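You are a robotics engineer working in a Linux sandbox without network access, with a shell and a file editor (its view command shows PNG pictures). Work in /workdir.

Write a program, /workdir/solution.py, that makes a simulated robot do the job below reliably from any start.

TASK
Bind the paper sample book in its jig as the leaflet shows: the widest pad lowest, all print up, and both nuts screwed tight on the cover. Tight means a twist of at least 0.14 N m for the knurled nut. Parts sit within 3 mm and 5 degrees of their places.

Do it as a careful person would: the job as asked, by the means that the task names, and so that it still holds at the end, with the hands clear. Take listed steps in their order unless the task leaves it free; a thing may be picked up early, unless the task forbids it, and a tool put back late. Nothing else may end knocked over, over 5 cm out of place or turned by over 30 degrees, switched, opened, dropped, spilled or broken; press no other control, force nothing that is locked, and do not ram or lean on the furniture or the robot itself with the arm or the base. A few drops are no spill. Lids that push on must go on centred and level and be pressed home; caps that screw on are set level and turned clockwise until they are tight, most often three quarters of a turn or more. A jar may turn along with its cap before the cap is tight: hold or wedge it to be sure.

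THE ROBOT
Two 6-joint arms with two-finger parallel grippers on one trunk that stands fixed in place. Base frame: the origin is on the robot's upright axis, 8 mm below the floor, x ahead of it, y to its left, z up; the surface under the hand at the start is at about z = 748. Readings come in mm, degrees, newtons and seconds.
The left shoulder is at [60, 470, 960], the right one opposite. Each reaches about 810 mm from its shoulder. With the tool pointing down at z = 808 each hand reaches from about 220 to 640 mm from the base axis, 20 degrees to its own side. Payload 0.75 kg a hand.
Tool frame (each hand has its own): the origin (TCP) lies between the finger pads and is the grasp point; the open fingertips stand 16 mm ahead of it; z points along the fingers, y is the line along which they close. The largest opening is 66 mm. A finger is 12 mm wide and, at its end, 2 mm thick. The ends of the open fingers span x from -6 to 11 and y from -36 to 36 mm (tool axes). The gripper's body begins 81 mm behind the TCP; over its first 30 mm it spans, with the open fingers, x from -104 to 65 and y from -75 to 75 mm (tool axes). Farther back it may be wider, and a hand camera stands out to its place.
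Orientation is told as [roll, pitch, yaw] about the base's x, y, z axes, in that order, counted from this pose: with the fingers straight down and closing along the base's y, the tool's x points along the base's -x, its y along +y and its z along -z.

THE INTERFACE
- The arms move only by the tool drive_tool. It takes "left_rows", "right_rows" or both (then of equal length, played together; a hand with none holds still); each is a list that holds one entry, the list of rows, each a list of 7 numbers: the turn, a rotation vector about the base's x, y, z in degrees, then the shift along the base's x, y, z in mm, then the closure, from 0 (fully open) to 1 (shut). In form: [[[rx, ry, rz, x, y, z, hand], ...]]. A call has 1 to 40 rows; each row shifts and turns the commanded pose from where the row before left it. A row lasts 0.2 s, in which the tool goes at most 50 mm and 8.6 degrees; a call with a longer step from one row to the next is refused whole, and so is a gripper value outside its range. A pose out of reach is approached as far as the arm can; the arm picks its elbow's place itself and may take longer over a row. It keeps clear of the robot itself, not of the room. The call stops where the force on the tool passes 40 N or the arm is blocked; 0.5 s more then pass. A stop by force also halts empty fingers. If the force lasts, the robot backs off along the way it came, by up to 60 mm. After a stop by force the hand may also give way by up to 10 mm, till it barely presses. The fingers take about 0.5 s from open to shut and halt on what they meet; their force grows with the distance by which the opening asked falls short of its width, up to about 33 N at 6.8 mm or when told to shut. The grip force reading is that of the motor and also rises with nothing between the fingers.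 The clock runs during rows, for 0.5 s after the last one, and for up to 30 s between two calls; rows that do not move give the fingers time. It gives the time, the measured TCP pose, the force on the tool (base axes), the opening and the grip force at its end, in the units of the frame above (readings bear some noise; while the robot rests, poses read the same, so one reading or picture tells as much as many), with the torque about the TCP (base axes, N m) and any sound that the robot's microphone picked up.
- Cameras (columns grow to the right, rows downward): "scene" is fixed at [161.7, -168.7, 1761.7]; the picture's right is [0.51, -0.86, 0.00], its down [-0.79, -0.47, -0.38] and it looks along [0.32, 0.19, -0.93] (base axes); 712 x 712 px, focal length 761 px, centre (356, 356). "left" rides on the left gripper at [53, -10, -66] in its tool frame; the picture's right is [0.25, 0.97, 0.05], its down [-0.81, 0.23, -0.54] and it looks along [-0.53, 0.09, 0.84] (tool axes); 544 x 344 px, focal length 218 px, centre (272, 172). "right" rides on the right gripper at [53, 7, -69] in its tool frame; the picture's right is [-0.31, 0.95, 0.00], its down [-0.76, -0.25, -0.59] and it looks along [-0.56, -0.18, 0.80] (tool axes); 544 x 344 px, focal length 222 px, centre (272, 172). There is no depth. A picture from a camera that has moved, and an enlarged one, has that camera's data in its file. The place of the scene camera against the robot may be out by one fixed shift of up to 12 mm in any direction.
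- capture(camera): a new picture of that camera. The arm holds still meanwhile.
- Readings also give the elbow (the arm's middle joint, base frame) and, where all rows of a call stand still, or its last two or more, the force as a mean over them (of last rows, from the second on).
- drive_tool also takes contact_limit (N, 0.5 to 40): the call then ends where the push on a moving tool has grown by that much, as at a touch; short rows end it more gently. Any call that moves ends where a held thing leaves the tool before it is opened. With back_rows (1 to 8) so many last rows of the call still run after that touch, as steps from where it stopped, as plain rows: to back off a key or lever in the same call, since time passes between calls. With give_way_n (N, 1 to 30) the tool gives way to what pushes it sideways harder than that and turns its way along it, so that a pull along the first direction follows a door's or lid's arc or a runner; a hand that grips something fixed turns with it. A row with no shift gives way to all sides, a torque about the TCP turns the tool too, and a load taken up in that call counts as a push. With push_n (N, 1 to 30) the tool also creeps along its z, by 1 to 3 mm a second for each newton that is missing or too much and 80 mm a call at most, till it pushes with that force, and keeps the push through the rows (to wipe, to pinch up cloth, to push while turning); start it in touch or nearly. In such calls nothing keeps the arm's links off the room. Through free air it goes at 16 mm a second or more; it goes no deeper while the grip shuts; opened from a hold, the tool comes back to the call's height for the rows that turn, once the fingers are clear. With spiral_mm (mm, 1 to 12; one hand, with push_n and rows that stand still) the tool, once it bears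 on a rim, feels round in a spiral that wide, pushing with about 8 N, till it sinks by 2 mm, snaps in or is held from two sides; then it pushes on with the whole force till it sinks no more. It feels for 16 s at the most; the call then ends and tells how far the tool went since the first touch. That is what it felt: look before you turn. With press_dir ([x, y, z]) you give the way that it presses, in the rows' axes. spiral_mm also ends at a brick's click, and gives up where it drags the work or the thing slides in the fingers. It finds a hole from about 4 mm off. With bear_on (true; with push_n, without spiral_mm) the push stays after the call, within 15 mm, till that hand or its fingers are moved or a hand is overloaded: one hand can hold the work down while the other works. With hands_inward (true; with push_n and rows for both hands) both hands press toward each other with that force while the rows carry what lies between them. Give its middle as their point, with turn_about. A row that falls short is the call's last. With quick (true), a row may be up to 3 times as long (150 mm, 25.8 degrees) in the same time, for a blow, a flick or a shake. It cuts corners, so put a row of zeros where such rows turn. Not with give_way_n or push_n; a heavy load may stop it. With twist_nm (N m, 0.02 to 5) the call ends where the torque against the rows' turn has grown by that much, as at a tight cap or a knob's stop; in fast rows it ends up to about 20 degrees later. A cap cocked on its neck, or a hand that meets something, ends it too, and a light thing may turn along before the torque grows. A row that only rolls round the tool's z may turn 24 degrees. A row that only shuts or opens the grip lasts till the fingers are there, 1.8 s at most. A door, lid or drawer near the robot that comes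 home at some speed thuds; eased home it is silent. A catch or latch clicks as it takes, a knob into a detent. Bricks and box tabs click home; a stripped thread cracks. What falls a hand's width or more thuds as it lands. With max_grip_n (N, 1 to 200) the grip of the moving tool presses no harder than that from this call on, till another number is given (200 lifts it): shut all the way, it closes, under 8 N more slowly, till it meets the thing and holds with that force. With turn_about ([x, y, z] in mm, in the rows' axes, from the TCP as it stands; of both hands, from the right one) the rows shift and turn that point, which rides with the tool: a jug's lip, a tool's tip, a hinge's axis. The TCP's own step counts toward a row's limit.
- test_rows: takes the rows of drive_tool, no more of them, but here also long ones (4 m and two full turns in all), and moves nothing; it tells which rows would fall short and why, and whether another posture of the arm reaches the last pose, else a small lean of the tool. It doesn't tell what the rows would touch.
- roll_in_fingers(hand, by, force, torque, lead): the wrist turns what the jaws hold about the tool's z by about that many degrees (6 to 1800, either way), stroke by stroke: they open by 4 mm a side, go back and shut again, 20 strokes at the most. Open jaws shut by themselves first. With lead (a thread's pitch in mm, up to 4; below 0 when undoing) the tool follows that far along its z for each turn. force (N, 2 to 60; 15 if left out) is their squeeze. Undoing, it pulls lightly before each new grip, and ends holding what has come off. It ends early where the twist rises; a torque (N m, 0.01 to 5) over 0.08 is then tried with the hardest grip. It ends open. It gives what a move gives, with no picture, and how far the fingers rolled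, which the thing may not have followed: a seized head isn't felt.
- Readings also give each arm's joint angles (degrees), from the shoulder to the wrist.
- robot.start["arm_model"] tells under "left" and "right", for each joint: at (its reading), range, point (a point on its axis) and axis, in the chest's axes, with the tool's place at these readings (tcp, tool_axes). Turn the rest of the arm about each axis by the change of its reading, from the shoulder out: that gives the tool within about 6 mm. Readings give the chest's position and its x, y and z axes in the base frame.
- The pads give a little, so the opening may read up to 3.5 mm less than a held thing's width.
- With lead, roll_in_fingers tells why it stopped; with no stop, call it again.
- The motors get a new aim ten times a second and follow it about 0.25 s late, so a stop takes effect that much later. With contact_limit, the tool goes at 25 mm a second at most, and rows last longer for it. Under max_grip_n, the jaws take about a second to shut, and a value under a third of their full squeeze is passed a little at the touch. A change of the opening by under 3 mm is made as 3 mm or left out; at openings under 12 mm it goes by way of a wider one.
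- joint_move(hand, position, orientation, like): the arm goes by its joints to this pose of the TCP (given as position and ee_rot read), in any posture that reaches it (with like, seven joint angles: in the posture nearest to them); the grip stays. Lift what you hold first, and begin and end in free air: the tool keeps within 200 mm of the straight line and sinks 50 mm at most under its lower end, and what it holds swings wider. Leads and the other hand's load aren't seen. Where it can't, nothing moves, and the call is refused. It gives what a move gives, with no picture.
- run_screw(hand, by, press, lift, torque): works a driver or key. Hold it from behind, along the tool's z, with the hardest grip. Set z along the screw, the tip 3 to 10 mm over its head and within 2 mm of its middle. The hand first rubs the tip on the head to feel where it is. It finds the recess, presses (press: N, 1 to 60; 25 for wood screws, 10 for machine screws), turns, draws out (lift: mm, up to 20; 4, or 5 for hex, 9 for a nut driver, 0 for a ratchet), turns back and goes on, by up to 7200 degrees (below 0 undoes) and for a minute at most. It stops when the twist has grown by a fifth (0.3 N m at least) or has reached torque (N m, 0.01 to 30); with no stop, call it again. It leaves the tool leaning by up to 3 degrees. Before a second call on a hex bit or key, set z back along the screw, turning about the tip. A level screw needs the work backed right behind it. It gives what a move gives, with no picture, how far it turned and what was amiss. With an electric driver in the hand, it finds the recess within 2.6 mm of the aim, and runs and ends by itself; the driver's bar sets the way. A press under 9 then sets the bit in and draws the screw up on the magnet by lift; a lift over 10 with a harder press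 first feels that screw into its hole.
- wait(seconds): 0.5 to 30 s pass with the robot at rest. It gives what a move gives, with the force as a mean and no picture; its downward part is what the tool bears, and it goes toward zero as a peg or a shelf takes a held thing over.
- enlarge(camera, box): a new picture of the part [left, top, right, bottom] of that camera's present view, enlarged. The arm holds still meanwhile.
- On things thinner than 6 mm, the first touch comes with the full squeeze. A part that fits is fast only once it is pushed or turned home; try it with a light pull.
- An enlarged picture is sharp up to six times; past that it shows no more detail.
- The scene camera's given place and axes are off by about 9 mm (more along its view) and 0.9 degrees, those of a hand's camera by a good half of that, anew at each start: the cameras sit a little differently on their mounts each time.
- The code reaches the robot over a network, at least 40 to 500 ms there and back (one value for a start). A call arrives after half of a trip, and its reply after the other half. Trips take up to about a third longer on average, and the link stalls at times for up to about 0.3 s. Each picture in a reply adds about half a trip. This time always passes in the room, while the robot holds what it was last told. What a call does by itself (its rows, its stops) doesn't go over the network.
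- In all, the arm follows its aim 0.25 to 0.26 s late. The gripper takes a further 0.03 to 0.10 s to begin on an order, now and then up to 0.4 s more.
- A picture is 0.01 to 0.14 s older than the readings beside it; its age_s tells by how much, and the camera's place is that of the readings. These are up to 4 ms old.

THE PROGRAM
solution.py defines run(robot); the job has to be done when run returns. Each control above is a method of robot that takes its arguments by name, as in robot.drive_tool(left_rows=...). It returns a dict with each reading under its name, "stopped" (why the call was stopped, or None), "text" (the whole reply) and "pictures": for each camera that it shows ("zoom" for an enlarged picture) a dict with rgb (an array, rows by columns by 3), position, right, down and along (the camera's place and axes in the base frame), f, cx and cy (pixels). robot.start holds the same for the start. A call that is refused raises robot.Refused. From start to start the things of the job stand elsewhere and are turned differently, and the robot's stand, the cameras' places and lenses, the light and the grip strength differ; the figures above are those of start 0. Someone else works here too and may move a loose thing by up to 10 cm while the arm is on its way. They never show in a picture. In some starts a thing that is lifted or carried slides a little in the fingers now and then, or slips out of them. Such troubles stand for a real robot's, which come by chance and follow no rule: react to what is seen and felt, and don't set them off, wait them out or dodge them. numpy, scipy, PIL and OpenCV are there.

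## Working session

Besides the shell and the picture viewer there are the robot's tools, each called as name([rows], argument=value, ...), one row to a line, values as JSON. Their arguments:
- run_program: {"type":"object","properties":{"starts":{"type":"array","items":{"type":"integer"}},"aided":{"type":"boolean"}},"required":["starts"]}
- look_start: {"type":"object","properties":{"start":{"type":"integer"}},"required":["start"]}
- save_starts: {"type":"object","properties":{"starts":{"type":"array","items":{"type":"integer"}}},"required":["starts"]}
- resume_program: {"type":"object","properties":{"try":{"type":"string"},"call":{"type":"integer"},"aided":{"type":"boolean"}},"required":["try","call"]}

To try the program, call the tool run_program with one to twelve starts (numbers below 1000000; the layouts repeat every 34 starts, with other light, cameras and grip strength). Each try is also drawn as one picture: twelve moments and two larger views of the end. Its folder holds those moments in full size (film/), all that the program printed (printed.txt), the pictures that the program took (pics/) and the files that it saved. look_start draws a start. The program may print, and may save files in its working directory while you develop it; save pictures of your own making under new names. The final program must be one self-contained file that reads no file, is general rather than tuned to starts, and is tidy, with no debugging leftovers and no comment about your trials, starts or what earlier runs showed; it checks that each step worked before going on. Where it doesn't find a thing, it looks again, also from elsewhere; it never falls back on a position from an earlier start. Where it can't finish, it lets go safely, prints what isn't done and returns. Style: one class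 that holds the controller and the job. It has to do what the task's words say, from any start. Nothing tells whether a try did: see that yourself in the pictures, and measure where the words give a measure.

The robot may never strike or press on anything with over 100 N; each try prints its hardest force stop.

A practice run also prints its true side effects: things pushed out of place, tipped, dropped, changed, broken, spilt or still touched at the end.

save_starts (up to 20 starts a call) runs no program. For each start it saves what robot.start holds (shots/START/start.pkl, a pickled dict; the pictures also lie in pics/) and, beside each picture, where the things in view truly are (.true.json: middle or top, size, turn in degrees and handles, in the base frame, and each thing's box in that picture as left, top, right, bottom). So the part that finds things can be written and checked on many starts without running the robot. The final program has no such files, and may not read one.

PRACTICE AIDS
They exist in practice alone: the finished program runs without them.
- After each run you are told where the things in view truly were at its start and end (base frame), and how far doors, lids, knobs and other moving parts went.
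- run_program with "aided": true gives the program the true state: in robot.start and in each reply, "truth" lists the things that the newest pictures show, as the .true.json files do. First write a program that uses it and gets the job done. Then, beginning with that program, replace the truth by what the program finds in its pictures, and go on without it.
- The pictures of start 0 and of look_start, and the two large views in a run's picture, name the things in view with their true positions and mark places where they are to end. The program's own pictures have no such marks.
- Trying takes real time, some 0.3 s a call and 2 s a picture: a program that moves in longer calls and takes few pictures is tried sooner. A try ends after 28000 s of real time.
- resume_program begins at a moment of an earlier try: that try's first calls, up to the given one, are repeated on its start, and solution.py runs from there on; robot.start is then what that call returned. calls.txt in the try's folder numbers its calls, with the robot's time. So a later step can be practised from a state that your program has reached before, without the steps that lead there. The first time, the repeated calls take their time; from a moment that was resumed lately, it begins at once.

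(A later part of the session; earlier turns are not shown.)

```bash
cd /workdir && cat src/e_cal.py src/f_pick.py
```

```text
    # ---- Edge models ----

    @staticmethod
    def finger_edges():
        edges = np.vstack([edge((-2.1, 33.2, 14.2), (-17.2, 37.3, -28.8), 4 * X, 20),
                           edge((0.1, 33, 16.1), (6.7, 33, 16.1), -6 * Z, 10),
                           edge((8.65, 36.15, 14.2), (13.3, 45.15, -7.8), -3 * X, 12)])
        return np.vstack([edges, edges * [1, -1, 1]])

    @staticmethod
    def slab_edges(eye, size, top, rounding):
        """The upper edges of a box as seen from the eye, with the sides that show."""
        edges = []
        for (out, along), sign in product(((X, Y), (Y, X)), (-1, 1)):
            half, length, out = out @ size / 2, along @ size / 2 - 3, out * sign
            side_shows = eye @ out > half
            core = out * (half - rounding) + Z * (top - size[2] + rounding if side_shows else top - rounding)
            grazed = unit(np.cross(along, eye - core))
            limb = core + rounding * grazed * np.sign(grazed @ (out - Z if side_shows else out + Z))
            upper = out * (half - 0.3 * rounding) + Z * (top - 0.3 * rounding) if side_shows else limb
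            edges.append(edge(upper - along * length, upper + along * length, -4 * out,
                              int(length / 2.5) + 6, limb - upper))
        return np.vstack(edges)

    @staticmethod
    def circle_edges(middle, radius, inward, count, side=0 * Z, eye=0 * Z):
        angles = np.linspace(0, 2 * np.pi, count, endpoint=False)[:, None]
        out = np.cos(angles) * X + np.sin(angles) * Y
        points = middle + radius * out
        side_shows = ((eye - points) * out).sum(1, keepdims=True) > 0
        return np.stack([points, points + 0.1 * np.cross(Z, out), points - inward * out,
                         points + side * side_shows], 1)

    def holes(self, kind):
        """The middles of a part's holes in its lower face."""
        if kind == "brass":
            return np.zeros((1, 3))
        return grid((-POST_X, POST_X), (SIZES[kind][1] / 2 - HOLE_INSET,), (0,)) * self.scale

    def outline(self, kind):
        """Points that span a thing."""
        return grid(np.linspace(-0.5, 0.5, 9), (-0.5, 0, 0.5), (0, 1)) * SIZES.get(kind, PLATE) * self.scale

    def model(self, kind, holes=True):
        """The function that gives a thing's edges, in groups of one colour, as seen from a place in its frame."""
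        size = np.array(SIZES.get(kind, PLATE)) * self.scale

        def nut(eye):
            bore = NUT_BORE * self.scale
            rim = self.circle_edges(Z * size[2], size[0] / 2 - 0.15, 3, 48, -Z * NUT_HEAD * self.scale, eye)
            mouth = self.circle_edges(0 * Z, bore, 0, 24)
            mouth[:, 2, 2] += 0.35 * size[2]
            through = mouth[:, 0] + (eye - mouth[:, 0]) * size[2] / eye[2]
            return [np.vstack([rim, self.circle_edges(Z * size[2], bore, -2.5, 20)]),
                    mouth[norm(through[:, :2], axis=1) < bore - 0.6]]

        def slab(eye):
            rings = [self.circle_edges(hole + Z * size[2], HOLE_RADIUS * self.scale, -2.5, 20) for hole in self.holes(kind)]
            return [np.vstack([self.slab_edges(eye, size, size[2], 0.4)] + rings * holes)]

        return {"wood": lambda eye: [self.slab_edges(eye, size, 0, 1.0)], "brass": nut}.get(kind, slab)

    # ---- Calibration ----

    def find_fingers(self, arm, views):
        """Measures how the camera truly sits on the hand from where the open fingers show."""
        edges = apply(inv(arm.mount), self.finger_edges())
        unmasked = [(Record(**{**vars(view), "free": arm.wide.free}), np.eye(4)) for view in views]
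        found = self.fit(lambda eye: [edges], np.eye(4), (4, 4, 7, 0.2, 0.2, 0.2), unmasked,
                         (12, 8, 4, 3, 2, 1, 0.6), colour=np.percentile(arm.wide.rgb, 12, (0, 1)))
        if found.share < 0.5:
            raise RuntimeError(f"the {arm.name} camera does not show the fingers")
        arm.mount_error = arm.finger_fit = inv(found.pose)

    def sight_jig(self, view, guess, reaches, share):
        """Measures the jig's plate in a view and, if that much of it fits, calibrates with it."""
        camera = self.camera(view)
        doubt = np.array([1.5, 1.5, 1.5, 0.25, 0.25, 0.3]) * reaches[0]
        found = self.fit(self.model("wood"), guess, doubt, [(view, camera)], reaches)
        if found.share < share or found.hits < 85:
            return False
        spread = 4 * inv(found.information + 1e-4 * np.eye(6)) + np.diag(np.square([0.15] * 3 + [0.05] * 3))
        self.sightings.append(Record(arm=view.arm, joints=view.joints, jig=inv(camera) @ found.pose,
                                     scale=self.scale, weight=np.linalg.cholesky(inv(spread)).T))
        self.jig = found.pose if self.jig is None else self.jig
        self.adjust()
        return True

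    def seek_jig(self, arm):
        """Looks for the jig from where the hand is, without trusting the arm's calibration."""
        view = self.look(arm)
        arm.window = cv2.distanceTransform(view.free, cv2.DIST_L2, 3)
        self.map[:] = UNSEEN
        self.chart(view)
        near, reach = ((470, 0), 260) if self.jig is None else (self.jig[:2, 3], 60)
        guess = self.spot("wood", near, reach)[0][1] @ pose(Z * PLATE[2])
        view = self.look(arm, apply(guess, self.outline("wood")))
        return self.sight_jig(view, guess, (12, 9, 6, 4, 2, 1), 0.72)

    def calibrate(self, arm):
        """Finds the fingers and the jig, then looks at the jig in postures that differ widely."""
        places = [pose((x, -arm.side * y, self.table + 270), Y * 180)
                  for x, y in ((330, 300), (370, 70), (320, 150), (430, 140), (300, 10))]
        views = [arm.wide]
        for place in places[:2]:
            self.travel(arm, place, 160.0)
            views.append(self.look(arm))
        self.find_fingers(arm, views)
        if not any(self.travel(arm, place, 160.0) and self.seek_jig(arm) for place in places[1:]):
            raise RuntimeError("the jig was not found")
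        plate = apply(self.jig, self.outline("wood"))
        postures = np.array([self.solve(arm, tool) for distance in (225, 280)
                             for _, tool in self.viewpoints(arm, plate, distance)])
        used, missing = [arm.joints], 7
        while missing:
            if len(used) > 16:
                raise RuntimeError("the jig could not be measured")
            for _ in range(missing):
                apart = norm((postures[:, None] - used) * [2, 1, 0.7, 1.3, 1.3, 0.6], axis=2).min(1)
                used.append(postures[apart.argmax()])
            tour = used[-missing:]
            while tour:
                nearest = norm(tour - arm.joints, axis=1).argmin()
                self.cross(arm, tour.pop(nearest), 120.0)
                missing -= self.seek_jig(arm)

    def adjust(self):
        """Finds the jig's pose, the things' scale and the arms' errors that explain all sightings."""
        def misfit(values):
            self.jig, self.scale = pose(values[:3], Z * values[3]), values[4] / 100
            errors = [np.full(6, (self.scale - 0.96) / 0.08)]
            for arm, own in zip(self.arms, values[5:].reshape(2, 3, 6)):
                arm.offsets, arm.base = own[0], from_vector(own[1])
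                arm.mount_error = arm.finger_fit @ from_vector(own[2])
                errors += list(own / CALIBRATION_DOUBT)
            for sighting in self.sightings:
                seen = sighting.jig.copy()
                seen[:3, 3] *= self.scale / sighting.scale
                errors.append(sighting.weight @ to_vector(inv(self.jig) @ self.camera(sighting) @ seen))
            return np.array(errors)

        values = np.r_[self.jig[:3, 3], to_vector(self.jig)[5], 100 * self.scale]
        for arm in self.arms:
            values = np.r_[values, arm.offsets, to_vector(arm.base), to_vector(inv(arm.finger_fit) @ arm.mount_error)]
        for tolerance in (1000, 20, 8, 4, 3):
            error = misfit(values)
            weight = 1 / np.hypot(1, norm(error, axis=1, keepdims=True) / tolerance)
            weight[:-len(self.sightings)] = 1
            slope = [(weight * (misfit(values + step) - error)).ravel() / 0.01 for step in 0.01 * np.eye(len(values))]
            values = values - np.linalg.lstsq(np.transpose(slope), (weight * error).ravel(), rcond=None)[0]
        misfit(values)
        self.table = self.jig[2, 3] - PLATE[2] * self.scale

    # ---- Finding and picking up ----

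    def find(self, kind, near):
        """Measures the pose of a loose thing; of two nuts, the one nearer to a place."""
        empty = []
        for offset in (0.0, 40.0, None):
            places = [(score, place) for score, place in self.spot(kind, count=4) if score > FAINT[kind == "brass"]]
            for _, place in sorted(places, key=lambda found: norm(found[1][:3, 3] - near) / 3000 - min(found[0], 0.5)):
                if all(norm(place[:3, 3] - other) > 20 for other in empty):
                    found = self.inspect(kind, place)
                    if found is not None:
                        return found
                    empty.append(place[:3, 3])
            if offset is not None:
                self.survey(offset)
        raise RuntimeError(f"the {NAMES[kind]} was not found")

    def inspect(self, kind, place):
        """Looks at a place from two sides; gives the thing's pose if it is there or close by."""
        arm = min(self.arms, key=lambda arm: norm(place[:3, 3] - arm.shoulder) + 60 * arm.parked)
        arm.closure = 0.0
        for _ in range(3):
            self.visit(arm, apply(place, self.outline(kind)), 250)
            self.chart(self.look(arm))
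            (score, place), before = self.spot(kind, place[:3, 3], 15)[0], place
            if score < 0.5:
                score, place = self.spot(kind, before[:3, 3], 130)[0]
            if score < 0.2:
                return None
            if norm(place[:3, 3] - before[:3, 3]) > 30:
                continue
            points = apply(place @ pose(6 * Z), self.outline(kind))
            views = [self.look(arm, points, 16)]
            self.visit(arm, points, 190, unlike=views)
            views.append(self.look(arm, points, 24))
            found = self.measure(kind, place, [(view, self.camera(view)) for view in views])
            if found.share > 0.6:
                return found.pose
        return None

    def measure(self, kind, place, views):
        """Fits a thing that lies near a place, maybe raised or tilted, and either way round."""
        if kind == "brass":
            return self.fit(self.model(kind), place, (8, 8, 8, 1, 1, 0.01), views, (8, 5, 3, 1.5, 1))
        starts = [place @ pose(Z * rise, Y * tilt) for rise, tilt in ((0, 0), (12, 0), (12, 10), (12, -10))]
        rough = max((self.fit(self.model(kind, holes=False), place @ pose(6 * Z), (10, 10, 10, 8, 8, 5), views,
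                              (10, 7, 4, 2, 1), start) for start in starts), key=lambda found: found.hits)
        return max((self.fit(self.model(kind), rough.pose @ turned(Z, yaw), (2,) * 6, views, (1.5, 1))
                    for yaw in (0, 180)), key=lambda found: found.hits)

    @staticmethod
    def grasp(kind, yaw, lean, along):
        """The tool's pose in a thing's frame; a lean sends the wrist toward the tool's -x."""
        height = {"brass": 7.0, "dark": 0.5}.get(kind, 2.0) + abs(lean) / 15
        return turned(Z, yaw) @ pose((along, 0, height), X * 180) @ turned(Y, lean) @ pose(-FINGERTIP)

    def grasps(self, kind):
        choices = product((0,), range(0, 36, 5), (0,)) if kind == "brass" else product(
            (0, 180), range(-5, 36, 5), range(-36, 37, 9))
        return [(((lean - 12) / 40) ** 2 + (along / 45) ** 2, self.grasp(kind, yaw, lean, along))
                for yaw, lean, along in choices]

    def effort(self, arm, kind, grasp, place, on_book=False):
        """The least cost of holding a thing at a place, and the pose of the thing for it."""
        best = (np.inf, place)
        beside = grid((-8, 0, 8), np.outer((-1, 1), SIZES[kind][1] * self.scale / 2 + np.array([4, 8, 12])).ravel(), (16,))
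        for yaw in range(0, 360, 15 if kind == "brass" else 360):
            thing = place @ turned(Z, yaw)
            tool = thing @ grasp
            cost = self.strain(arm, tool)
            if cost < best[0]:
                cost = max(cost, self.strain(arm, thing @ pose(50 * Z) @ grasp))
                gap = min(self.clearance(apply(tool, BODY)))
                cost += np.exp(1 - gap / 6) if gap > 3 else np.inf
            if cost < best[0] and not on_book:
                cells = (apply(tool, beside + X * FINGERTIP[0])[:, :2] - MAP_ORIGIN) / MAP_CELL
                tints = self.sample(self.map, cells[:, ::-1], cv2.INTER_NEAREST)
                cost += 4 * (1 - np.maximum(self.likeness(tints, "table"), self.likeness(tints, kind)).mean())
            best = min(best, (cost, thing), key=lambda choice: choice[0])
        return best

    def options(self, kind, place, on_book=False):
        return [Record(arm=arm, grasp=grasp, cost=own / 2 + cost, place=thing)
                for arm, (own, grasp) in product(self.arms, self.grasps(kind))
                for cost, thing in [self.effort(arm, kind, grasp, place, on_book)]]

    def free_places(self, kind):
        """Poses on the bare table in which a thing can be laid down and taken anew."""
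        bare = ndimage.binary_closing(self.likeness(self.map, "table") > 0.3)
        room = cv2.distanceTransform(bare.astype(np.uint8), cv2.DIST_L2, 3) * MAP_CELL
        places, outline = [], self.outline(kind)
        for x, y, yaw in product(range(240, 620, 20), range(-400, 401, 25), range(0, 360, 360 if kind == "brass" else 30)):
            place = pose((x, y, self.table), Z * yaw) @ pose(turn=to_vector(self.jig)[3:])
            cells = (apply(place, outline)[:, :2] - MAP_ORIGIN) / MAP_CELL
            if self.sample(room, cells[:, ::-1]).min() > 14:
                places.append(place)
        return [places[index] for index in np.random.default_rng(len(places)).permutation(len(places))[:250]]

    def plan(self, kind, place, seat):
        """A grasp that takes a thing to its seat, or else one and the place where it changes grip."""
        starts, ends = self.options(kind, place), self.options(kind, seat, True)
        start, end = min(zip(starts, ends), key=lambda pair: pair[0].cost + pair[1].cost)
        best = Record(cost=start.cost + end.cost, take=start, goal=end.place, direct=True)
        starts, ends = ([option for arm in self.arms for option in sorted(
            (option for option in options if option.arm is arm and option.cost < np.inf),
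            key=lambda option: option.cost)[:12]] for options in (starts, ends))
        if starts and ends and best.cost > REGRASP_COST:
            for stop in self.free_places(kind):
                first = min(((option.cost + cost, option, goal) for option in starts
                             for cost, goal in [self.effort(option.arm, kind, option.grasp, stop)]), key=lambda c: c[0])
                cost = REGRASP_COST + first[0]
                if cost < best.cost:
                    cost += min(option.cost + self.effort(option.arm, kind, option.grasp, stop)[0] for option in ends)
                if cost < best.cost:
                    best = Record(cost=cost, take=first[1], goal=first[2], direct=False)
        if best.cost == np.inf:
            raise RuntimeError(f"the {NAMES[kind]} cannot be reached")
        return best

    def pick(self, kind, take):
        """Takes a thing up; tells whether it is in the hand."""
        arm, place, grasp = take.arm, take.place, take.grasp
        width = SIZES[kind][1] * self.scale
        arm.closure = 0.0
        self.travel(arm, place @ pose(50 * Z) @ grasp, 60.0)
        for height, opening, reaches in ((50, FULL_OPENING, (7, 4, 2, 1)), (22, width + 12, (3, 1.5, 0.7))):
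            arm.closure = max(0.0, 1 - opening / FULL_OPENING)
            self.line(arm, place @ pose(height * Z) @ grasp)
            view = self.look(arm, apply(place, self.outline(kind)), 24)
            found = self.fit(self.model(kind), place, np.multiply(self.freedom(kind), (4, 4, 1, 1, 1, 2)),
                             [(view, self.camera(view))], reaches)
            if found.share < 0.5:
                return False
            place = found.pose
        self.lower(arm, place @ grasp, 5.0, 8.0)
        self.spread(arm, 0)
        arm.held = Record(kind=kind, pose=inv(self.tool(arm)) @ place)
        arm.held.pose[1, 3] = 0
        if self.holds(arm):
            self.line(arm, pose(40 * Z) @ self.tool(arm))
            if self.holds(arm) and self.measure_held(arm):
                return True
            if self.holds(arm):
                self.line(arm, place @ pose(3 * Z) @ grasp)
        self.let_go(arm)
        return False

    @staticmethod
    def freedom(kind):
        """A nut's turn about its own axis does not show."""
        return (1, 1, 1, 1, 1, 0.001 if kind == "brass" else 1)

    def holds(self, arm):
        return abs(arm.opening + 1 - SIZES[arm.held.kind][1] * self.scale) < 6

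    def measure_held(self, arm):
        """Measures how the thing sits in the fingers; tells whether that worked."""
        held = arm.held
        views = [(self.look(arm, apply(self.tool(arm) @ held.pose, self.outline(held.kind)), 24), arm.mount @ arm.mount_error)]
        doubt = np.multiply(self.freedom(held.kind), (5, 1, 3, 3, 5, 1))
        found = max((self.fit(self.model(held.kind), held.pose, doubt, views, reaches)
                     for reaches in ((2, 1, 0.5), (10, 6, 3, 1.5, 1, 0.5))), key=lambda found: found.hits)
        if found.share > 0.45:
            held.pose = found.pose
        return found.share > 0.45

    def let_go(self, arm):
        self.spread(arm, SIZES[arm.held.kind][1] * self.scale + 12)
        arm.held = None
        self.line(arm, pose(45 * Z) @ self.tool(arm))

    def lay_down(self, arm, place):
        if self.travel(arm, pose(30 * Z) @ place @ inv(arm.held.pose), CARRY_HEIGHT):
            self.measure_held(arm)
            self.line(arm, pose(12 * Z) @ place @ inv(arm.held.pose))
        if self.holds(arm):
            self.lower(arm, place @ inv(arm.held.pose), 5.0)
        self.let_go(arm)

    def fetch(self, kind, seat):
        """Gets a thing into a hand that can bring it to its seat; gives that arm and the seat's pose for it."""
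        place = None
        for _ in range(8):
            place = self.find(kind, seat[:3, 3]) if place is None else place
            plan = self.plan(kind, place, seat)
            if self.pick(kind, plan.take):
                self.wipe(kind, place)
                if plan.direct:
                    return plan.take.arm, plan.goal
                self.lay_down(plan.take.arm, plan.goal)
                place = plan.goal
            place = self.inspect(kind, place)
        raise RuntimeError(f"the {NAMES[kind]} could not be picked up")

    def wipe(self, kind, place):
        """Takes a thing off the map."""
        local = np.abs((self.cells - place[:2, 3]) @ place[:2, :2])
        self.map[(local < np.array(SIZES[kind][:2]) / 2 + 8).all(2) & (self.likeness(self.map, "wood") < 0.5)] = 0
```

```bash
cd /workdir && cat src/g_bind.py src/h_job.py src/dev.txt exp/full.py build.sh
```

```text
    # ---- Binding ----

    def post_edges(self, eye, posts):
        """The outlines of the posts' upper ends against what lies behind them, in the board's frame."""
        groups = []
        for x in posts:
            foot, top = grid((x,), (POST_Y,), (POST_TOP - 6, POST_TOP - 0.85)) * self.scale
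            ring = self.circle_edges(top, POST_RADIUS * self.scale, -3.5, 24, -Z, eye)
            groups.append(ring[ring[:, 3, 2] == top[2]])
            out = unit(np.cross(Z, eye - foot)) * POST_RADIUS * self.scale
            groups += [edge(foot + side, top + side, 1.4 * side, 8) for side in (-out, out)]
        return groups

    def seat(self, kind, post=0.0):
        """Where a part belongs on the stack, or a nut on its post."""
        return self.jig @ pose(np.array([post, POST_Y, self.stack]) * self.scale - self.holes(kind).mean(0))

    def sight_posts(self, arm, seat):
        """Corrects a seat by where the hand that holds the thing for it sees the posts."""
        kind = arm.held.kind
        aside = -24 * X if kind == "brass" else -36 * Y
        self.travel(arm, seat @ pose(aside + Z * ((POST_TOP - self.stack) * self.scale + 26)) @ inv(arm.held.pose), CARRY_HEIGHT)
        posts = np.sign(apply(inv(self.jig) @ seat, self.holes(kind))[:, 0]) * POST_X
        views = [self.look(arm, apply(self.jig, grid((x,), (POST_Y,), (POST_TOP - 3,)) * self.scale), 28) for x in posts]
        found = self.fit(partial(self.post_edges, posts=posts), self.jig, (1.5, 1.5, 0.4, 0.01, 0.01, 0.5),
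                         [(view, self.camera(view)) for view in views], (3, 2, 1, 0.6))
        return found.pose @ inv(self.jig) @ seat if found.share > 0.5 else seat

    def view_book(self, arm, points):
        """Looks at these points of the book from two sides."""
        arm.closure, views = 0.0, []
        for _ in range(2):
            self.visit(arm, apply(self.jig @ pose(15 * Z), self.outline("wood")), 215, unlike=views)
            self.sight_jig(self.look(arm, apply(self.jig, self.outline("wood"))), self.jig, (3, 1.5, 1), 0.6)
            views.append(self.look(arm, points, 8))
        return [(view, self.camera(view)) for view in views]

    def engage(self, arm, seat):
        """Lowers the held thing over the posts, as far as it goes unturned, unless it is lost on the way."""
        kind, seat = arm.held.kind, self.sight_posts(arm, seat)
        tips = (POST_TOP - self.stack) * self.scale
        blocked, misses = False, 0
        while self.holds(arm):
            self.measure_held(arm)
            height = apply(inv(seat) @ self.tool(arm) @ arm.held.pose, self.holes(kind))[:, 2].max()
            if height < (tips - 1.8 if kind == "brass" else 3.5):
                return
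            misses += blocked
            if misses > 12:
                raise RuntimeError(f"the {NAMES[kind]} does not go over the posts")
            goal = seat @ pose(apply(turned(Z, 137.5 * misses), X * 0.35 * np.sqrt(misses))) @ inv(arm.held.pose)
            if blocked:
                self.line(arm, pose(Z * (tips + 24 if height > tips - 4 else height + 7)) @ goal)
            if height > tips - 4:
                self.line(arm, pose(Z * (tips + 15)) @ goal)
            blocked = self.lower(arm, pose(Z * max(min(height, tips + 1) - 7, -1)) @ goal) > 0.5

    def put_on(self, kind, post=0.0):
        """Puts a thing over the posts; gives its pose as seen afterwards."""
        for _ in range(5):
            arm, seat = self.fetch(kind, self.seat(kind, post))
            self.engage(arm, seat)
            self.let_go(arm)
            found = self.check_seat(arm, kind, post)
            if found is not None:
                return found
        raise RuntimeError(f"the {NAMES[kind]} does not stay on the posts")

    def check_seat(self, arm, kind, post=0.0):
        """The pose of a thing on the posts, or None if it is not there."""
        seat = self.seat(kind, post) @ pose(Z * 3 * (kind == "brass"))
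        views = self.view_book(arm, apply(seat, self.outline(kind)))
        found = self.fit(self.model(kind), seat, np.multiply(self.freedom(kind), (2, 2, 4, 3, 3, 2)), views, (5, 3, 2, 1))
        if found.share > 0.5 and (np.abs(to_vector(inv(seat) @ found.pose)) < (2.5, 2.5, 5, 8, 8, 3)).all():
            return found.pose
        return None

    def add(self, kind):
        """Puts a pad or the cover on the stack."""
        self.put_on(kind)
        self.stack += SIZES[kind][2]

    # ---- Screwing ----

    def longest_stroke(self, seat):
        """The arm that can turn a nut farthest in one grip, and its tool's poses in the nut's seat, clockwise."""
        choices = []
        for arm, lean in product(self.arms, range(0, 41, 5)):
            grasp = self.grasp("brass", 0, -lean, 0)
            hold = np.array([turned(Z, -yaw) @ grasp for yaw in range(0, 720, YAW_STEP)])
            easy = [self.strain(arm, tool) < 1 and min(self.clearance(apply(tool, BODY))) > 15
                    for tool in seat @ pose(10 * Z) @ hold]
            choices += [(len(hold[run]) * YAW_STEP - lean, arm, hold[run])
                        for run in ndimage.find_objects(ndimage.label(easy)[0]) if len(hold[run]) > 6]
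        if not choices:
            raise RuntimeError("a post cannot be reached")
        return max(choices, key=lambda choice: choice[0])[1:]

    def turn_nut(self, arm, tools, steps, **options):
        """Grips a nut and leads it through these poses of the tool; gives the twist after each step."""
        opening = SIZES["brass"][1] * self.scale + 14
        arm.closure = 1 - opening / FULL_OPENING
        self.travel(arm, pose(22 * Z) @ tools[0])
        self.line(arm, pose(12 * Z) @ tools[0])
        if self.lower(arm, pose(2 * Z) @ tools[0], 4.0) > 1.5:
            return []
        self.spread(arm, 0)
        sunk, twists = pose(Z * (self.tool(arm) - tools[0])[2, 3]), []
        for step in np.array_split(sunk @ tools, steps):
            if not self.follow(arm, [self.solve(arm, tool) for tool in step], PRESS, **options):
                break
            twists.append(-arm.torque / step[-1][2, 2])
            if norm((self.tool(arm) - step[-1])[:2, 3]) > 4.5:
                break
        self.spread(arm, opening)
        return twists

    def fasten(self, post):
        """Sets a nut on a post, runs it down in long strokes and tightens it in short ones."""
        nut = self.put_on("brass", post)
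        arm, hold = self.longest_stroke(self.seat("brass", post))
        middle, firm = max(len(hold) // 2, 6), 0
        for _ in range(10):
            seat = self.seat("brass", post)
            offset = (inv(seat) @ nut)[:3, 3]
            if offset[2] > 1.2:
                while offset[2] > 0.7:
                    count = min(len(hold), int((offset[2] - 0.55) / PITCH * 360 / YAW_STEP))
                    if not self.turn_nut(arm, seat @ pose(offset) @ hold[:count], 1, twist_nm=SEATING_TWIST):
                        break
                    offset[2] -= PITCH * count * YAW_STEP / 360
            elif firm >= FIRM_READINGS:
                return
            else:
                for _ in range(8):
                    twists = self.turn_nut(arm, seat @ pose(offset) @ hold[middle - 6:middle + 7], 6)
                    firm += sum(twist > FIRM_TWIST for twist in twists)
                    if firm >= FIRM_READINGS:
                        break
            self.line(arm, pose(40 * Z) @ self.tool(arm))
            nut = self.check_seat(arm, "brass", post)
            if nut is None:
                raise RuntimeError("a nut came off its post")
        raise RuntimeError("a nut does not get tight")

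    # ---- The job ----

    def prepare(self):
        for arm in self.arms:
            self.calibrate(arm)
        self.survey()

    def withdraw(self):
        """Lays down what a hand still holds and takes both hands out of the way."""
        for arm in sorted(self.arms, key=lambda arm: arm.parked):
            if arm.held:
                kind, grasp = arm.held.kind, inv(arm.held.pose)
                places = [self.effort(arm, kind, grasp, place) for place in self.free_places(kind)]
                self.lay_down(arm, min(places, key=lambda choice: choice[0])[1])
            self.park(arm)

    def bind(self):
        steps = [("finding the jig and the leaflet", self.prepare)]
        steps += [(f"adding the {NAMES[kind]}", partial(self.add, kind)) for kind in SIZES if kind != "brass"]
        steps += [(f"fastening the {side} nut", partial(self.fasten, post))
                  for side, post in (("left", -POST_X), ("right", POST_X))]
        try:
            while steps:
                steps[0][1]()
                del steps[0]
            print("The book is bound and both nuts are tight.")
        except (RuntimeError, self.robot.Refused) as trouble:
            print(f"Stopped: {trouble}. Not done: {', '.join(name for name, _ in steps)}.")
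        try:
            self.withdraw()
        except (ValueError, self.robot.Refused) as trouble:
            print(f"The hands are not clear: {trouble}.")


def run(robot):
    BookBinder(robot).bind()


# ======== practice only ========
import pickle, time, traceback
from PIL import Image
np.set_printoptions(precision=2,suppress=True,linewidth=220)
REC=[]; LOG=[None]
def strip(r): return {**r,'pictures':{c:{k:v for k,v in p.items() if k!='rgb'} for c,p in r['pictures'].items()}}
def log(*a): print(*a,file=LOG[0],flush=True)
class Spy:
    def __init__(s,robot):
        s.r=robot; s.start=robot.start; s.Refused=robot.Refused; s.n=0; s.truth={}; s.last=robot.start; s.note(robot.start)
    def note(s,r):
        for t in r.get('truth') or []:
            s.truth[(t['name'],t['size'][1]) if t['name']!='knurled nut' else (t['name'],round(t['centre'][0]/30),round(t['centre'][1]/30))]=t
    def __getattr__(s,n):
        def f(**k):
            r=getattr(s.r,n)(**k); s.n+=1; s.note(r); REC.append((n,k,strip(r)))
            if 'left_position' in r:
                s.last=r
                x=[l for l in r['text'].split('\n') if l and not l.startswith(('left_','right_','chest','clock','left joints','right joints','stops so far','stopped in'))]
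                if x or r['stopped']: log('   !!',s.n,n,r['stopped'],x)
            return r
        return f
def P(b,*a): log('[%d %.0fs]'%(b.robot.n,b.robot.last['clock']),*a)
_fit=BookBinder.fit; NF=[0]
def overlay(b,model,place,views,name,reach,colour=None):
    ims=[]
    for v,c in views:
        im=cv2.resize((v.rgb*np.where(v.free>0,1,.7)[...,None]+np.where(v.free>0,0,40)[...,None]*np.array([1,0,0])).astype(np.uint8),None,fx=2,fy=2,interpolation=cv2.INTER_CUBIC); L=inv(c)@place
        for S in filter(len,model(inv(L)[:3,3])):
            m=b.match_edges(v,L,S,reach,colour)
            for Q,col in((b.pixels(v,apply(L,S[:,3])),(255,0,255)),(b.pixels(v,apply(L,S[:,0])),(255,0,0)),(m[m[:,7]>0,3:5],(0,255,0))):
                for p in Q:
                    if np.abs(p).max()<3000: cv2.circle(im,(int((p[0]*2+.5)*16),int((p[1]*2+.5)*16)),22,col,-1,cv2.LINE_AA,4)
        ims.append(im)
    Image.fromarray(np.hstack(ims)).save(name,quality=88)
def fit(b,model,guess,doubt,views,reaches,start=None,colour=None):
    r=_fit(b,model,guess,doubt,views,reaches,start,colour); NF[0]+=1
    who=[f.name for f in traceback.extract_stack(limit=4)[:-1] if f.name not in('<genexpr>','g')][-1]
    kind='post' if who=='sight_posts' else 'brass' if getattr(model,'__name__','')=='nut' else None
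    if kind: pickle.dump(dict(kind=kind,who=who,posts=getattr(model,'keywords',None),scale=b.scale,stack=b.stack,guess=guess,doubt=doubt,reaches=reaches,start=start,result=r.pose,truth=b.robot.truth,
        views=[(dict(rgb=v.rgb.astype(np.uint8),free=v.free,focal=v.focal,centre=v.centre),c) for v,c in views]),open('d%04d_%s.pkl'%(b.robot.n,who),'wb'))
    if who not in QUIET or r.share<.65:
        overlay(b,model,r.pose,views,'f%04d_%d_%s.jpg'%(b.robot.n,NF[0],who),reaches[-1],colour)
        P(b,'  fit',NF[0],who,'share %.2f hits %d'%(r.share,r.hits),'moved',to_vector(inv(guess)@r.pose))
    return r
QUIET={'sight_jig','find_fingers'}
BookBinder.fit=fit
def savemap(b,name):
    M=inv(np.array([[1,.5,1/3],[-1,.5,1/3],[0,-1,1/3]])); im=np.exp((np.where(b.map>8,-9,b.map)+[-.13,-.22,4.75])@M)-6; im[b.map[...,0]>8]=(255,0,255)
    im=np.ascontiguousarray(np.clip(im,0,255).astype(np.uint8)); im=cv2.resize(im,None,fx=2,fy=2)
    px=lambda Q:(((Q[:,:2]-MAP_ORIGIN)/MAP_CELL*2+.5)[:,::-1]).astype(np.int32)
    if b.leaflet: cv2.polylines(im,[px(apply(b.leaflet.pose,[[-b.leaflet.width/2,0,0],[b.leaflet.width/2,0,0]]))],False,(255,255,255),2)
    for k in SIZES:
        f=b.spot(k,count=4 if k=='brass' else 2); log('   ',k,[(round(float(s),2),T[:2,3].round().tolist()) for s,T in f])
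        for s,T in f[:2 if k=='brass' else 1]: cv2.polylines(im,[px(apply(T,np.array([[-1,-1,0],[1,-1,0],[1,1,0],[-1,1,0]])*SIZES[k]*b.scale/2))],True,(255,0,0),1)
    Image.fromarray(im[::-1,::-1]).save(name)
_survey=BookBinder.survey
def survey(b,*a,**k):
    _survey(b,*a,**k); P(b,'survey; leaflet',to_vector(b.leaflet.pose),b.leaflet.width); savemap(b,'map%04d.png'%b.robot.n)
BookBinder.survey=survey
def report(b):
    P(b,'jig',to_vector(b.jig),'len %.2f table %.1f'%(b.scale*160,b.table))
    for a in b.arms:
        E=[]
        for s in b.sightings:
            if s.arm is a:
                T=s.jig.copy(); T[:3,3]*=b.scale/s.scale; E.append(to_vector(inv(b.jig)@b.camera(s)@T))
        log('   ',a.name,len(E),'off',a.offsets,'base',to_vector(a.base),'mount',to_vector(inv(a.finger_fit)@a.mount_error),'rms',np.sqrt(np.mean(np.square(E),0)) if E else '')
def dump(b):
    pickle.dump({k:v for k,v in b.__dict__.items() if k!='robot'},open('state%04d.pkl'%b.robot.n,'wb'))
def restore(b,f):
    b.__dict__.update(pickle.load(open(f,'rb')))
def run(robot):
    LOG[0]=open('log.txt','w'); REC.append(('start',{},robot.start))
    t=time.process_time()
    if 'RESUME' in globals():
        b=BookBinder.__new__(BookBinder); b.robot=Spy(robot); b.robot.n=RESUME[1]; b.robot.last={'clock':0}
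        restore(b,'/workdir/runs/%s/state%04d.pkl'%RESUME)
    else: b=BookBinder(Spy(robot))
    try: main(b)
    except Exception as e: traceback.print_exc(file=LOG[0]); print('EXC',repr(e))
    pickle.dump(REC,open('rec.pkl','wb'))
    P(b,'end cpu %.0f'%(time.process_time()-t))
def trace(name,before=None,after=None):
    f=getattr(BookBinder,name)
    def g(b,*a,**k):
        if before: before(b,*a,**k)
        r=f(b,*a,**k)
        if after: after(b,r,*a,**k)
        return r
    setattr(BookBinder,name,g)
SEAT=[None]
def gdesc(G): return 'lean %.0f e %.0f flip %d'%(np.degrees(np.arcsin(G[2,0])),apply(G,FINGERTIP)[0],G[0,0]<0)
trace('plan',after=lambda b,r,kind,place,seat:P(b,'PLAN',kind,to_vector(place),r.take.arm.name,gdesc(r.take.grasp),'cost %.2f'%r.cost,'direct' if r.direct else to_vector(r.goal)))
trace('pick',after=lambda b,r,kind,take:P(b,'PICK',kind,r,take.arm.opening,to_vector(take.grasp@take.arm.held.pose) if r else ''))
trace('engage',before=lambda b,arm,seat:SEAT.__setitem__(0,seat),after=lambda b,r,arm,seat:P(b,'ENGAGED',r))
trace('let_go',before=lambda b,arm:SEAT.__setitem__(0,None))
def _drv(b,r,arm,*a,**k):
    if SEAT[0] is not None and arm.held:
        H=apply(inv(SEAT[0])@b.tool(arm)@arm.held.pose,b.holes(arm.held.kind))-b.holes(arm.held.kind)-Z*(POST_TOP-b.stack)*b.scale
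        P(b,'     holes',H.ravel(),'lag2 %.2f Fz %.1f'%((arm.joints-arm.command)[1],b.robot.last[arm.name+'_force'][2]),traceback.extract_stack(limit=4)[0].name)
trace('drive',after=_drv)

def nuts(b): return [(t['centre'],t['yaw']) for t in b.robot.last.get('truth') or [] if t['name']=='knurled nut']
NUT=[None,[]]
def _drv2(b,r,arm,*a,**k):
    who=[f.name for f in traceback.extract_stack(limit=5)]
    if 'turn_nut' in who and (who[2]=='follow' or who[2]=='spread' and not len(a[0])) and 'line' not in who and 'cross' not in who:
        T=NUT[0]; c=apply(T[0],FINGERTIP); e=apply(b.tool(arm),FINGERTIP)-c
        NUT[1].append('[%.1f %.1f %.1f F%.0f T%.2f]'%(*e,arm.force,arm.torque))
trace('drive',after=_drv2)
def _t0(b,arm,tools,steps,**k): NUT[:]=tools,[]
trace('turn_nut',before=_t0,after=lambda b,r,arm,tools,steps,**k:P(b,'TURN',arm.name[0],'lean %.0f n %d'%(np.degrees(np.arccos(-tools[0][2,2]*.999999)),len(tools)),len(r),*NUT[1]))
trace('check_seat',after=lambda b,r,arm,kind,post=0.:P(b,'SEAT',kind,None if r is None else to_vector(inv(b.seat(kind,post))@r)))
trace('prepare',after=lambda b,r:(report(b),dump(b)))
trace('add',after=lambda b,r,k:(P(b,'ADDED',k),dump(b)))
trace('fasten',after=lambda b,r,k:(P(b,'FASTENED',k),dump(b)))
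trace('withdraw',before=lambda b:(P(b,'WITHDRAW'),dump(b)))
def main(b): b.bind()
#!/bin/bash
# build.sh [main file]: core.py = final program; solution.py = core + practice hooks + main
cd /workdir; cat src/[a-z]_*.py > core.py
if [ -n "$1" ]; then cat core.py src/dev.txt "$1" > solution.py; else cp core.py solution.py; fi
python3 -c "import ast;ast.parse(open('solution.py').read())"
```

```bash
cd /workdir && grep -v " fit \|holes" runs/030_start1/log.txt | cut -c1-330 | tail -42
```

```text
[147 255s] PLAN green [331.84 100.14 743.5    3.82  -5.21  97.26] left lean 20 e -27 flip 0 cost 1.39 direct
[161 272s] PICK green True 45.6 [ 1.21 -0.26 -0.89 -0.1   3.11  0.28]
[190 303s] ENGAGED None
[199 313s] SEAT green [-0.27  0.46  0.42  0.62  0.04  0.04]
[199 313s] ADDED green
[204 321s] PLAN yellow [549.55 201.72 747.77  -0.28  -0.21  77.45] left lean 20 e -18 flip 0 cost 3.16 direct
[218 342s] PICK yellow True 39.9 [ 1.44 -0.16  1.57 -0.12  0.06  0.37]
[242 370s] ENGAGED None
[251 380s] SEAT yellow [ 0.89 -0.15  0.44  0.4  -0.16 -0.08]
[251 380s] ADDED yellow
[257 395s] PLAN pink [ 527.76 -366.8   734.6    -0.53   -0.9   107.45] right lean 15 e 9 flip 1 cost 0.14 direct
[271 415s] PICK pink True 34.2 [-0.06 -0.29  1.18  0.02 -0.05  0.06]
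[305 456s] ENGAGED None
[314 466s] SEAT pink [-0.65  1.14 -0.07 -1.08  0.06 -0.08]
[314 466s] ADDED pink
[320 483s] PLAN dark [601.6  219.14 734.93  -0.19   0.17 -90.36] left lean 25 e -18 flip 0 cost 0.87 direct
[336 502s] PICK dark True 28.5 [-0.54 -0.23 -0.42 -0.14 -0.47  0.37]
[376 546s] ENGAGED None
[385 556s] SEAT dark [ 0.5   0.24  0.47 -0.03 -0.2   0.02]
[385 556s] ADDED dark
[391 571s] PLAN brass [ 526.71 -116.62  735.01   -0.38    0.65   -0.  ] right lean 25 e 0 flip 0 cost 1.10 direct
[405 587s] PICK brass True 19.2 [ 0.6   1.23 -1.42  3.63  0.15 -0.1 ]
[431 623s] ENGAGED None
[440 634s] SEAT brass [-0.27  0.28  5.01 -0.74  0.02 -0.  ]
[451 670s] TURN l lean 25 n 27 1 [0.1 -0.8 0.1 F1 T-0.01] [-0.1 1.6 -1.0 F8 T0.01] [-1.2 3.6 -1.5 F-0 T0.01]
[461 697s] TURN l lean 25 n 27 1 [-1.3 -0.4 0.5 F1 T0.00] [0.3 2.4 -0.5 F9 T-0.05] [0.3 4.9 -3.1 F1 T-0.00]
[470 720s] TURN l lean 25 n 27 1 [-0.8 0.7 0.0 F1 T0.00] [0.2 1.3 -1.2 F12 T-0.03] [0.7 1.4 -1.1 F2 T-0.00]
[479 742s] TURN l lean 25 n 27 1 [-1.5 0.5 -4.0 F-1 T-0.01] [-0.0 1.8 -5.7 F10 T0.08] [0.4 1.5 -5.7 F2 T-0.01]
[487 764s] TURN l lean 25 n 27 1 [-1.4 1.3 1.6 F1 T-0.04] [0.1 1.6 -0.1 F9 T-0.02] [0.5 2.2 -0.3 F1 T0.00]
[495 788s] TURN l lean 25 n 27 1 [-2.1 -1.4 7.0 F3 T-0.02] [1.6 12.2 -7.7 F7 T0.00] [3.5 13.8 -4.3 F2 T-0.02]
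[505 812s] TURN l lean 25 n 27 1 [0.6 1.1 -0.9 F0 T0.00] [0.4 13.8 -19.8 F2 T0.01] [0.3 13.8 -19.8 F1 T0.01]
[515 836s] TURN l lean 25 n 27 1 [-0.2 -0.3 1.2 F2 T0.00] [-0.2 14.8 -19.7 F2 T0.01] [-1.1 16.1 -24.5 F1 T-0.06]
[524 860s] TURN l lean 25 n 27 1 [-2.0 1.8 -4.3 F1 T-0.02] [-0.5 13.6 -25.7 F2 T0.04] [-3.0 16.3 -35.1 F-1 T-0.00]
[533 884s] TURN l lean 25 n 27 1 [-1.8 2.0 -4.0 F1 T-0.02] [0.4 13.2 -26.5 F2 T-0.01] [-0.8 14.2 -32.8 F1 T-0.03]
[542 908s] TURN l lean 25 n 27 1 [-0.4 -0.3 -1.0 F0 T0.03] [-0.1 12.7 -21.4 F1 T0.04] [-0.1 12.7 -21.5 F1 T0.02]
[551 932s] TURN l lean 25 n 27 1 [-0.6 0.3 0.9 F0 T-0.01] [-0.3 13.7 -18.9 F0 T0.00] [-0.1 13.8 -18.9 F2 T0.04]
[560 957s] TURN l lean 25 n 27 1 [0.5 -0.8 2.1 F1 T0.01] [0.4 12.7 -16.3 F1 T0.04] [0.4 12.7 -16.3 F0 T0.02]
[568 979s] TURN l lean 25 n 27 1 [-2.3 2.7 -0.4 F0 T0.02] [-0.2 14.4 -21.0 F1 T0.00] [-2.0 15.9 -25.9 F1 T-0.03]
[577 1002s] TURN l lean 25 n 23 1 [-1.2 0.6 -3.1 F1 T-0.05] [-2.9 11.4 -21.7 F1 T-0.01] [-3.1 10.4 -21.2 F1 T0.01]
[584 1012s] SEAT brass None
[584 1012s] WITHDRAW
[586 1023s] end cpu 33
```

```bash
cd /workdir && cat tr.py rec.py mont.py ed.py; ls runs/030_start1 | grep -v "^f0\|^d0" 
```

```text
import pickle,sys,re
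d=sys.argv[1] if '/' in sys.argv[1] else '/workdir/runs/'+sys.argv[1]
R=pickle.load(open(d+'/rec.pkl','rb')); m=re.search(r"^RESUME=\(.*,(\d+)\)",open(d+'/solution.py').read(),re.M); o=int(m[1]) if m else 0
for i in range(int(sys.argv[2]),min(int(sys.argv[3])+1,len(R)+o)):
    T=R[i-o][2].get('truth') or []
    s=[(t['name'][:7],t['centre'],t['yaw'],t['foot_top_z']) for t in T if any(n in t['name'] for n in sys.argv[4:])]
    if s and R[i-o][0]!='drive_tool': print(i,*s)
import pickle,numpy as np,sys,os,re
np.set_printoptions(precision=1,suppress=True,linewidth=200)
d=sys.argv[1] if '/' in sys.argv[1] else '/workdir/runs/'+sys.argv[1]
R=pickle.load(open(d+'/rec.pkl','rb')); m=re.search(r"^RESUME=\(.*,(\d+)\)",open(d+'/solution.py').read(),re.M); o=int(m[1]) if m else 0
for i in range(int(sys.argv[2]),int(sys.argv[3])+1):
    n,k,r=R[i-o]; h='left' if 'left_rows' in k else 'right'
    if n!='drive_tool': print(i,n); continue
    rows=np.array(k[h+'_rows'][0]); print(i,h[0],len(rows),rows.sum(0)[3:6],'c%.2f'%rows[-1,6],r[h+'_position'],'F',r[h+'_force'],'T',r[h+'_torque'],r[h+'_opening'],r[h+'_gripper_force'],r['stopped'] or '')
import sys,glob
from PIL import Image, ImageDraw
def mont(files,out,cols=3,w=None):
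    ims=[Image.open(f).convert('RGB') if isinstance(f,str) else Image.fromarray(f) for f in files]
    w=w or ims[0].width
    ims=[i.resize((w,int(i.height*w/i.width)),Image.LANCZOS) for i in ims]
    h=max(i.height for i in ims); rows=(len(ims)+cols-1)//cols
    W=Image.new('RGB',(cols*w,rows*h))
    for k,i in enumerate(ims):
        if isinstance(files[k],str): ImageDraw.Draw(i).text((3,3),files[k].split('/')[-1],fill=(255,255,0))
        W.paste(i,((k%cols)*w,(k//cols)*h))
    W.save(out)
if __name__=='__main__':
    mont(sys.argv[4:],sys.argv[1],int(sys.argv[2]),int(sys.argv[3]))
import glob
def rep(old,new,n=1):
    hit=[f for f in glob.glob('/workdir/src/*') if old in open(f).read()]
    assert len(hit)==1 and (n is None or open(hit[0]).read().count(old)==n),(old,hit)
    s=open(hit[0]).read(); open(hit[0],'w').write(s.replace(old,new))
def fn(name,new):
    "replace a whole method (with decorators) by new text"
    import re
    for f in glob.glob('/workdir/src/*.py'):
        s=open(f).read(); m=re.search(r'(    @\w+\n)?    def '+name+r'\(.*?\n(?=\n*(    @|    def |    # ----|def |\Z))',s,re.S) if False else None
        L=s.split('\n'); i=[k for k,l in enumerate(L) if l.startswith('    def '+name+'(')]
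        if not i: continue
        a=i[0]; b=a+1
        if L[a-1].startswith('    @'): a-=1
        while b<len(L) and (L[b]=='' or L[b].startswith('     ')): b+=1
        tail=L[b:] or ['']
        open(f,'w').write('\n'.join(L[:a]+(new.strip('\n').split('\n')+[''] if new.strip() else [])+([''] if tail[0].startswith('def') else [])+tail)); return
    raise KeyError(name)
calls.txt
film
film.png
log.txt
map0080.png
pics
printed.txt
rec.pkl
solution.py
state0080.pkl
state0141.pkl
state0199.pkl
state0251.pkl
state0314.pkl
state0385.pkl
state0584.pkl
```

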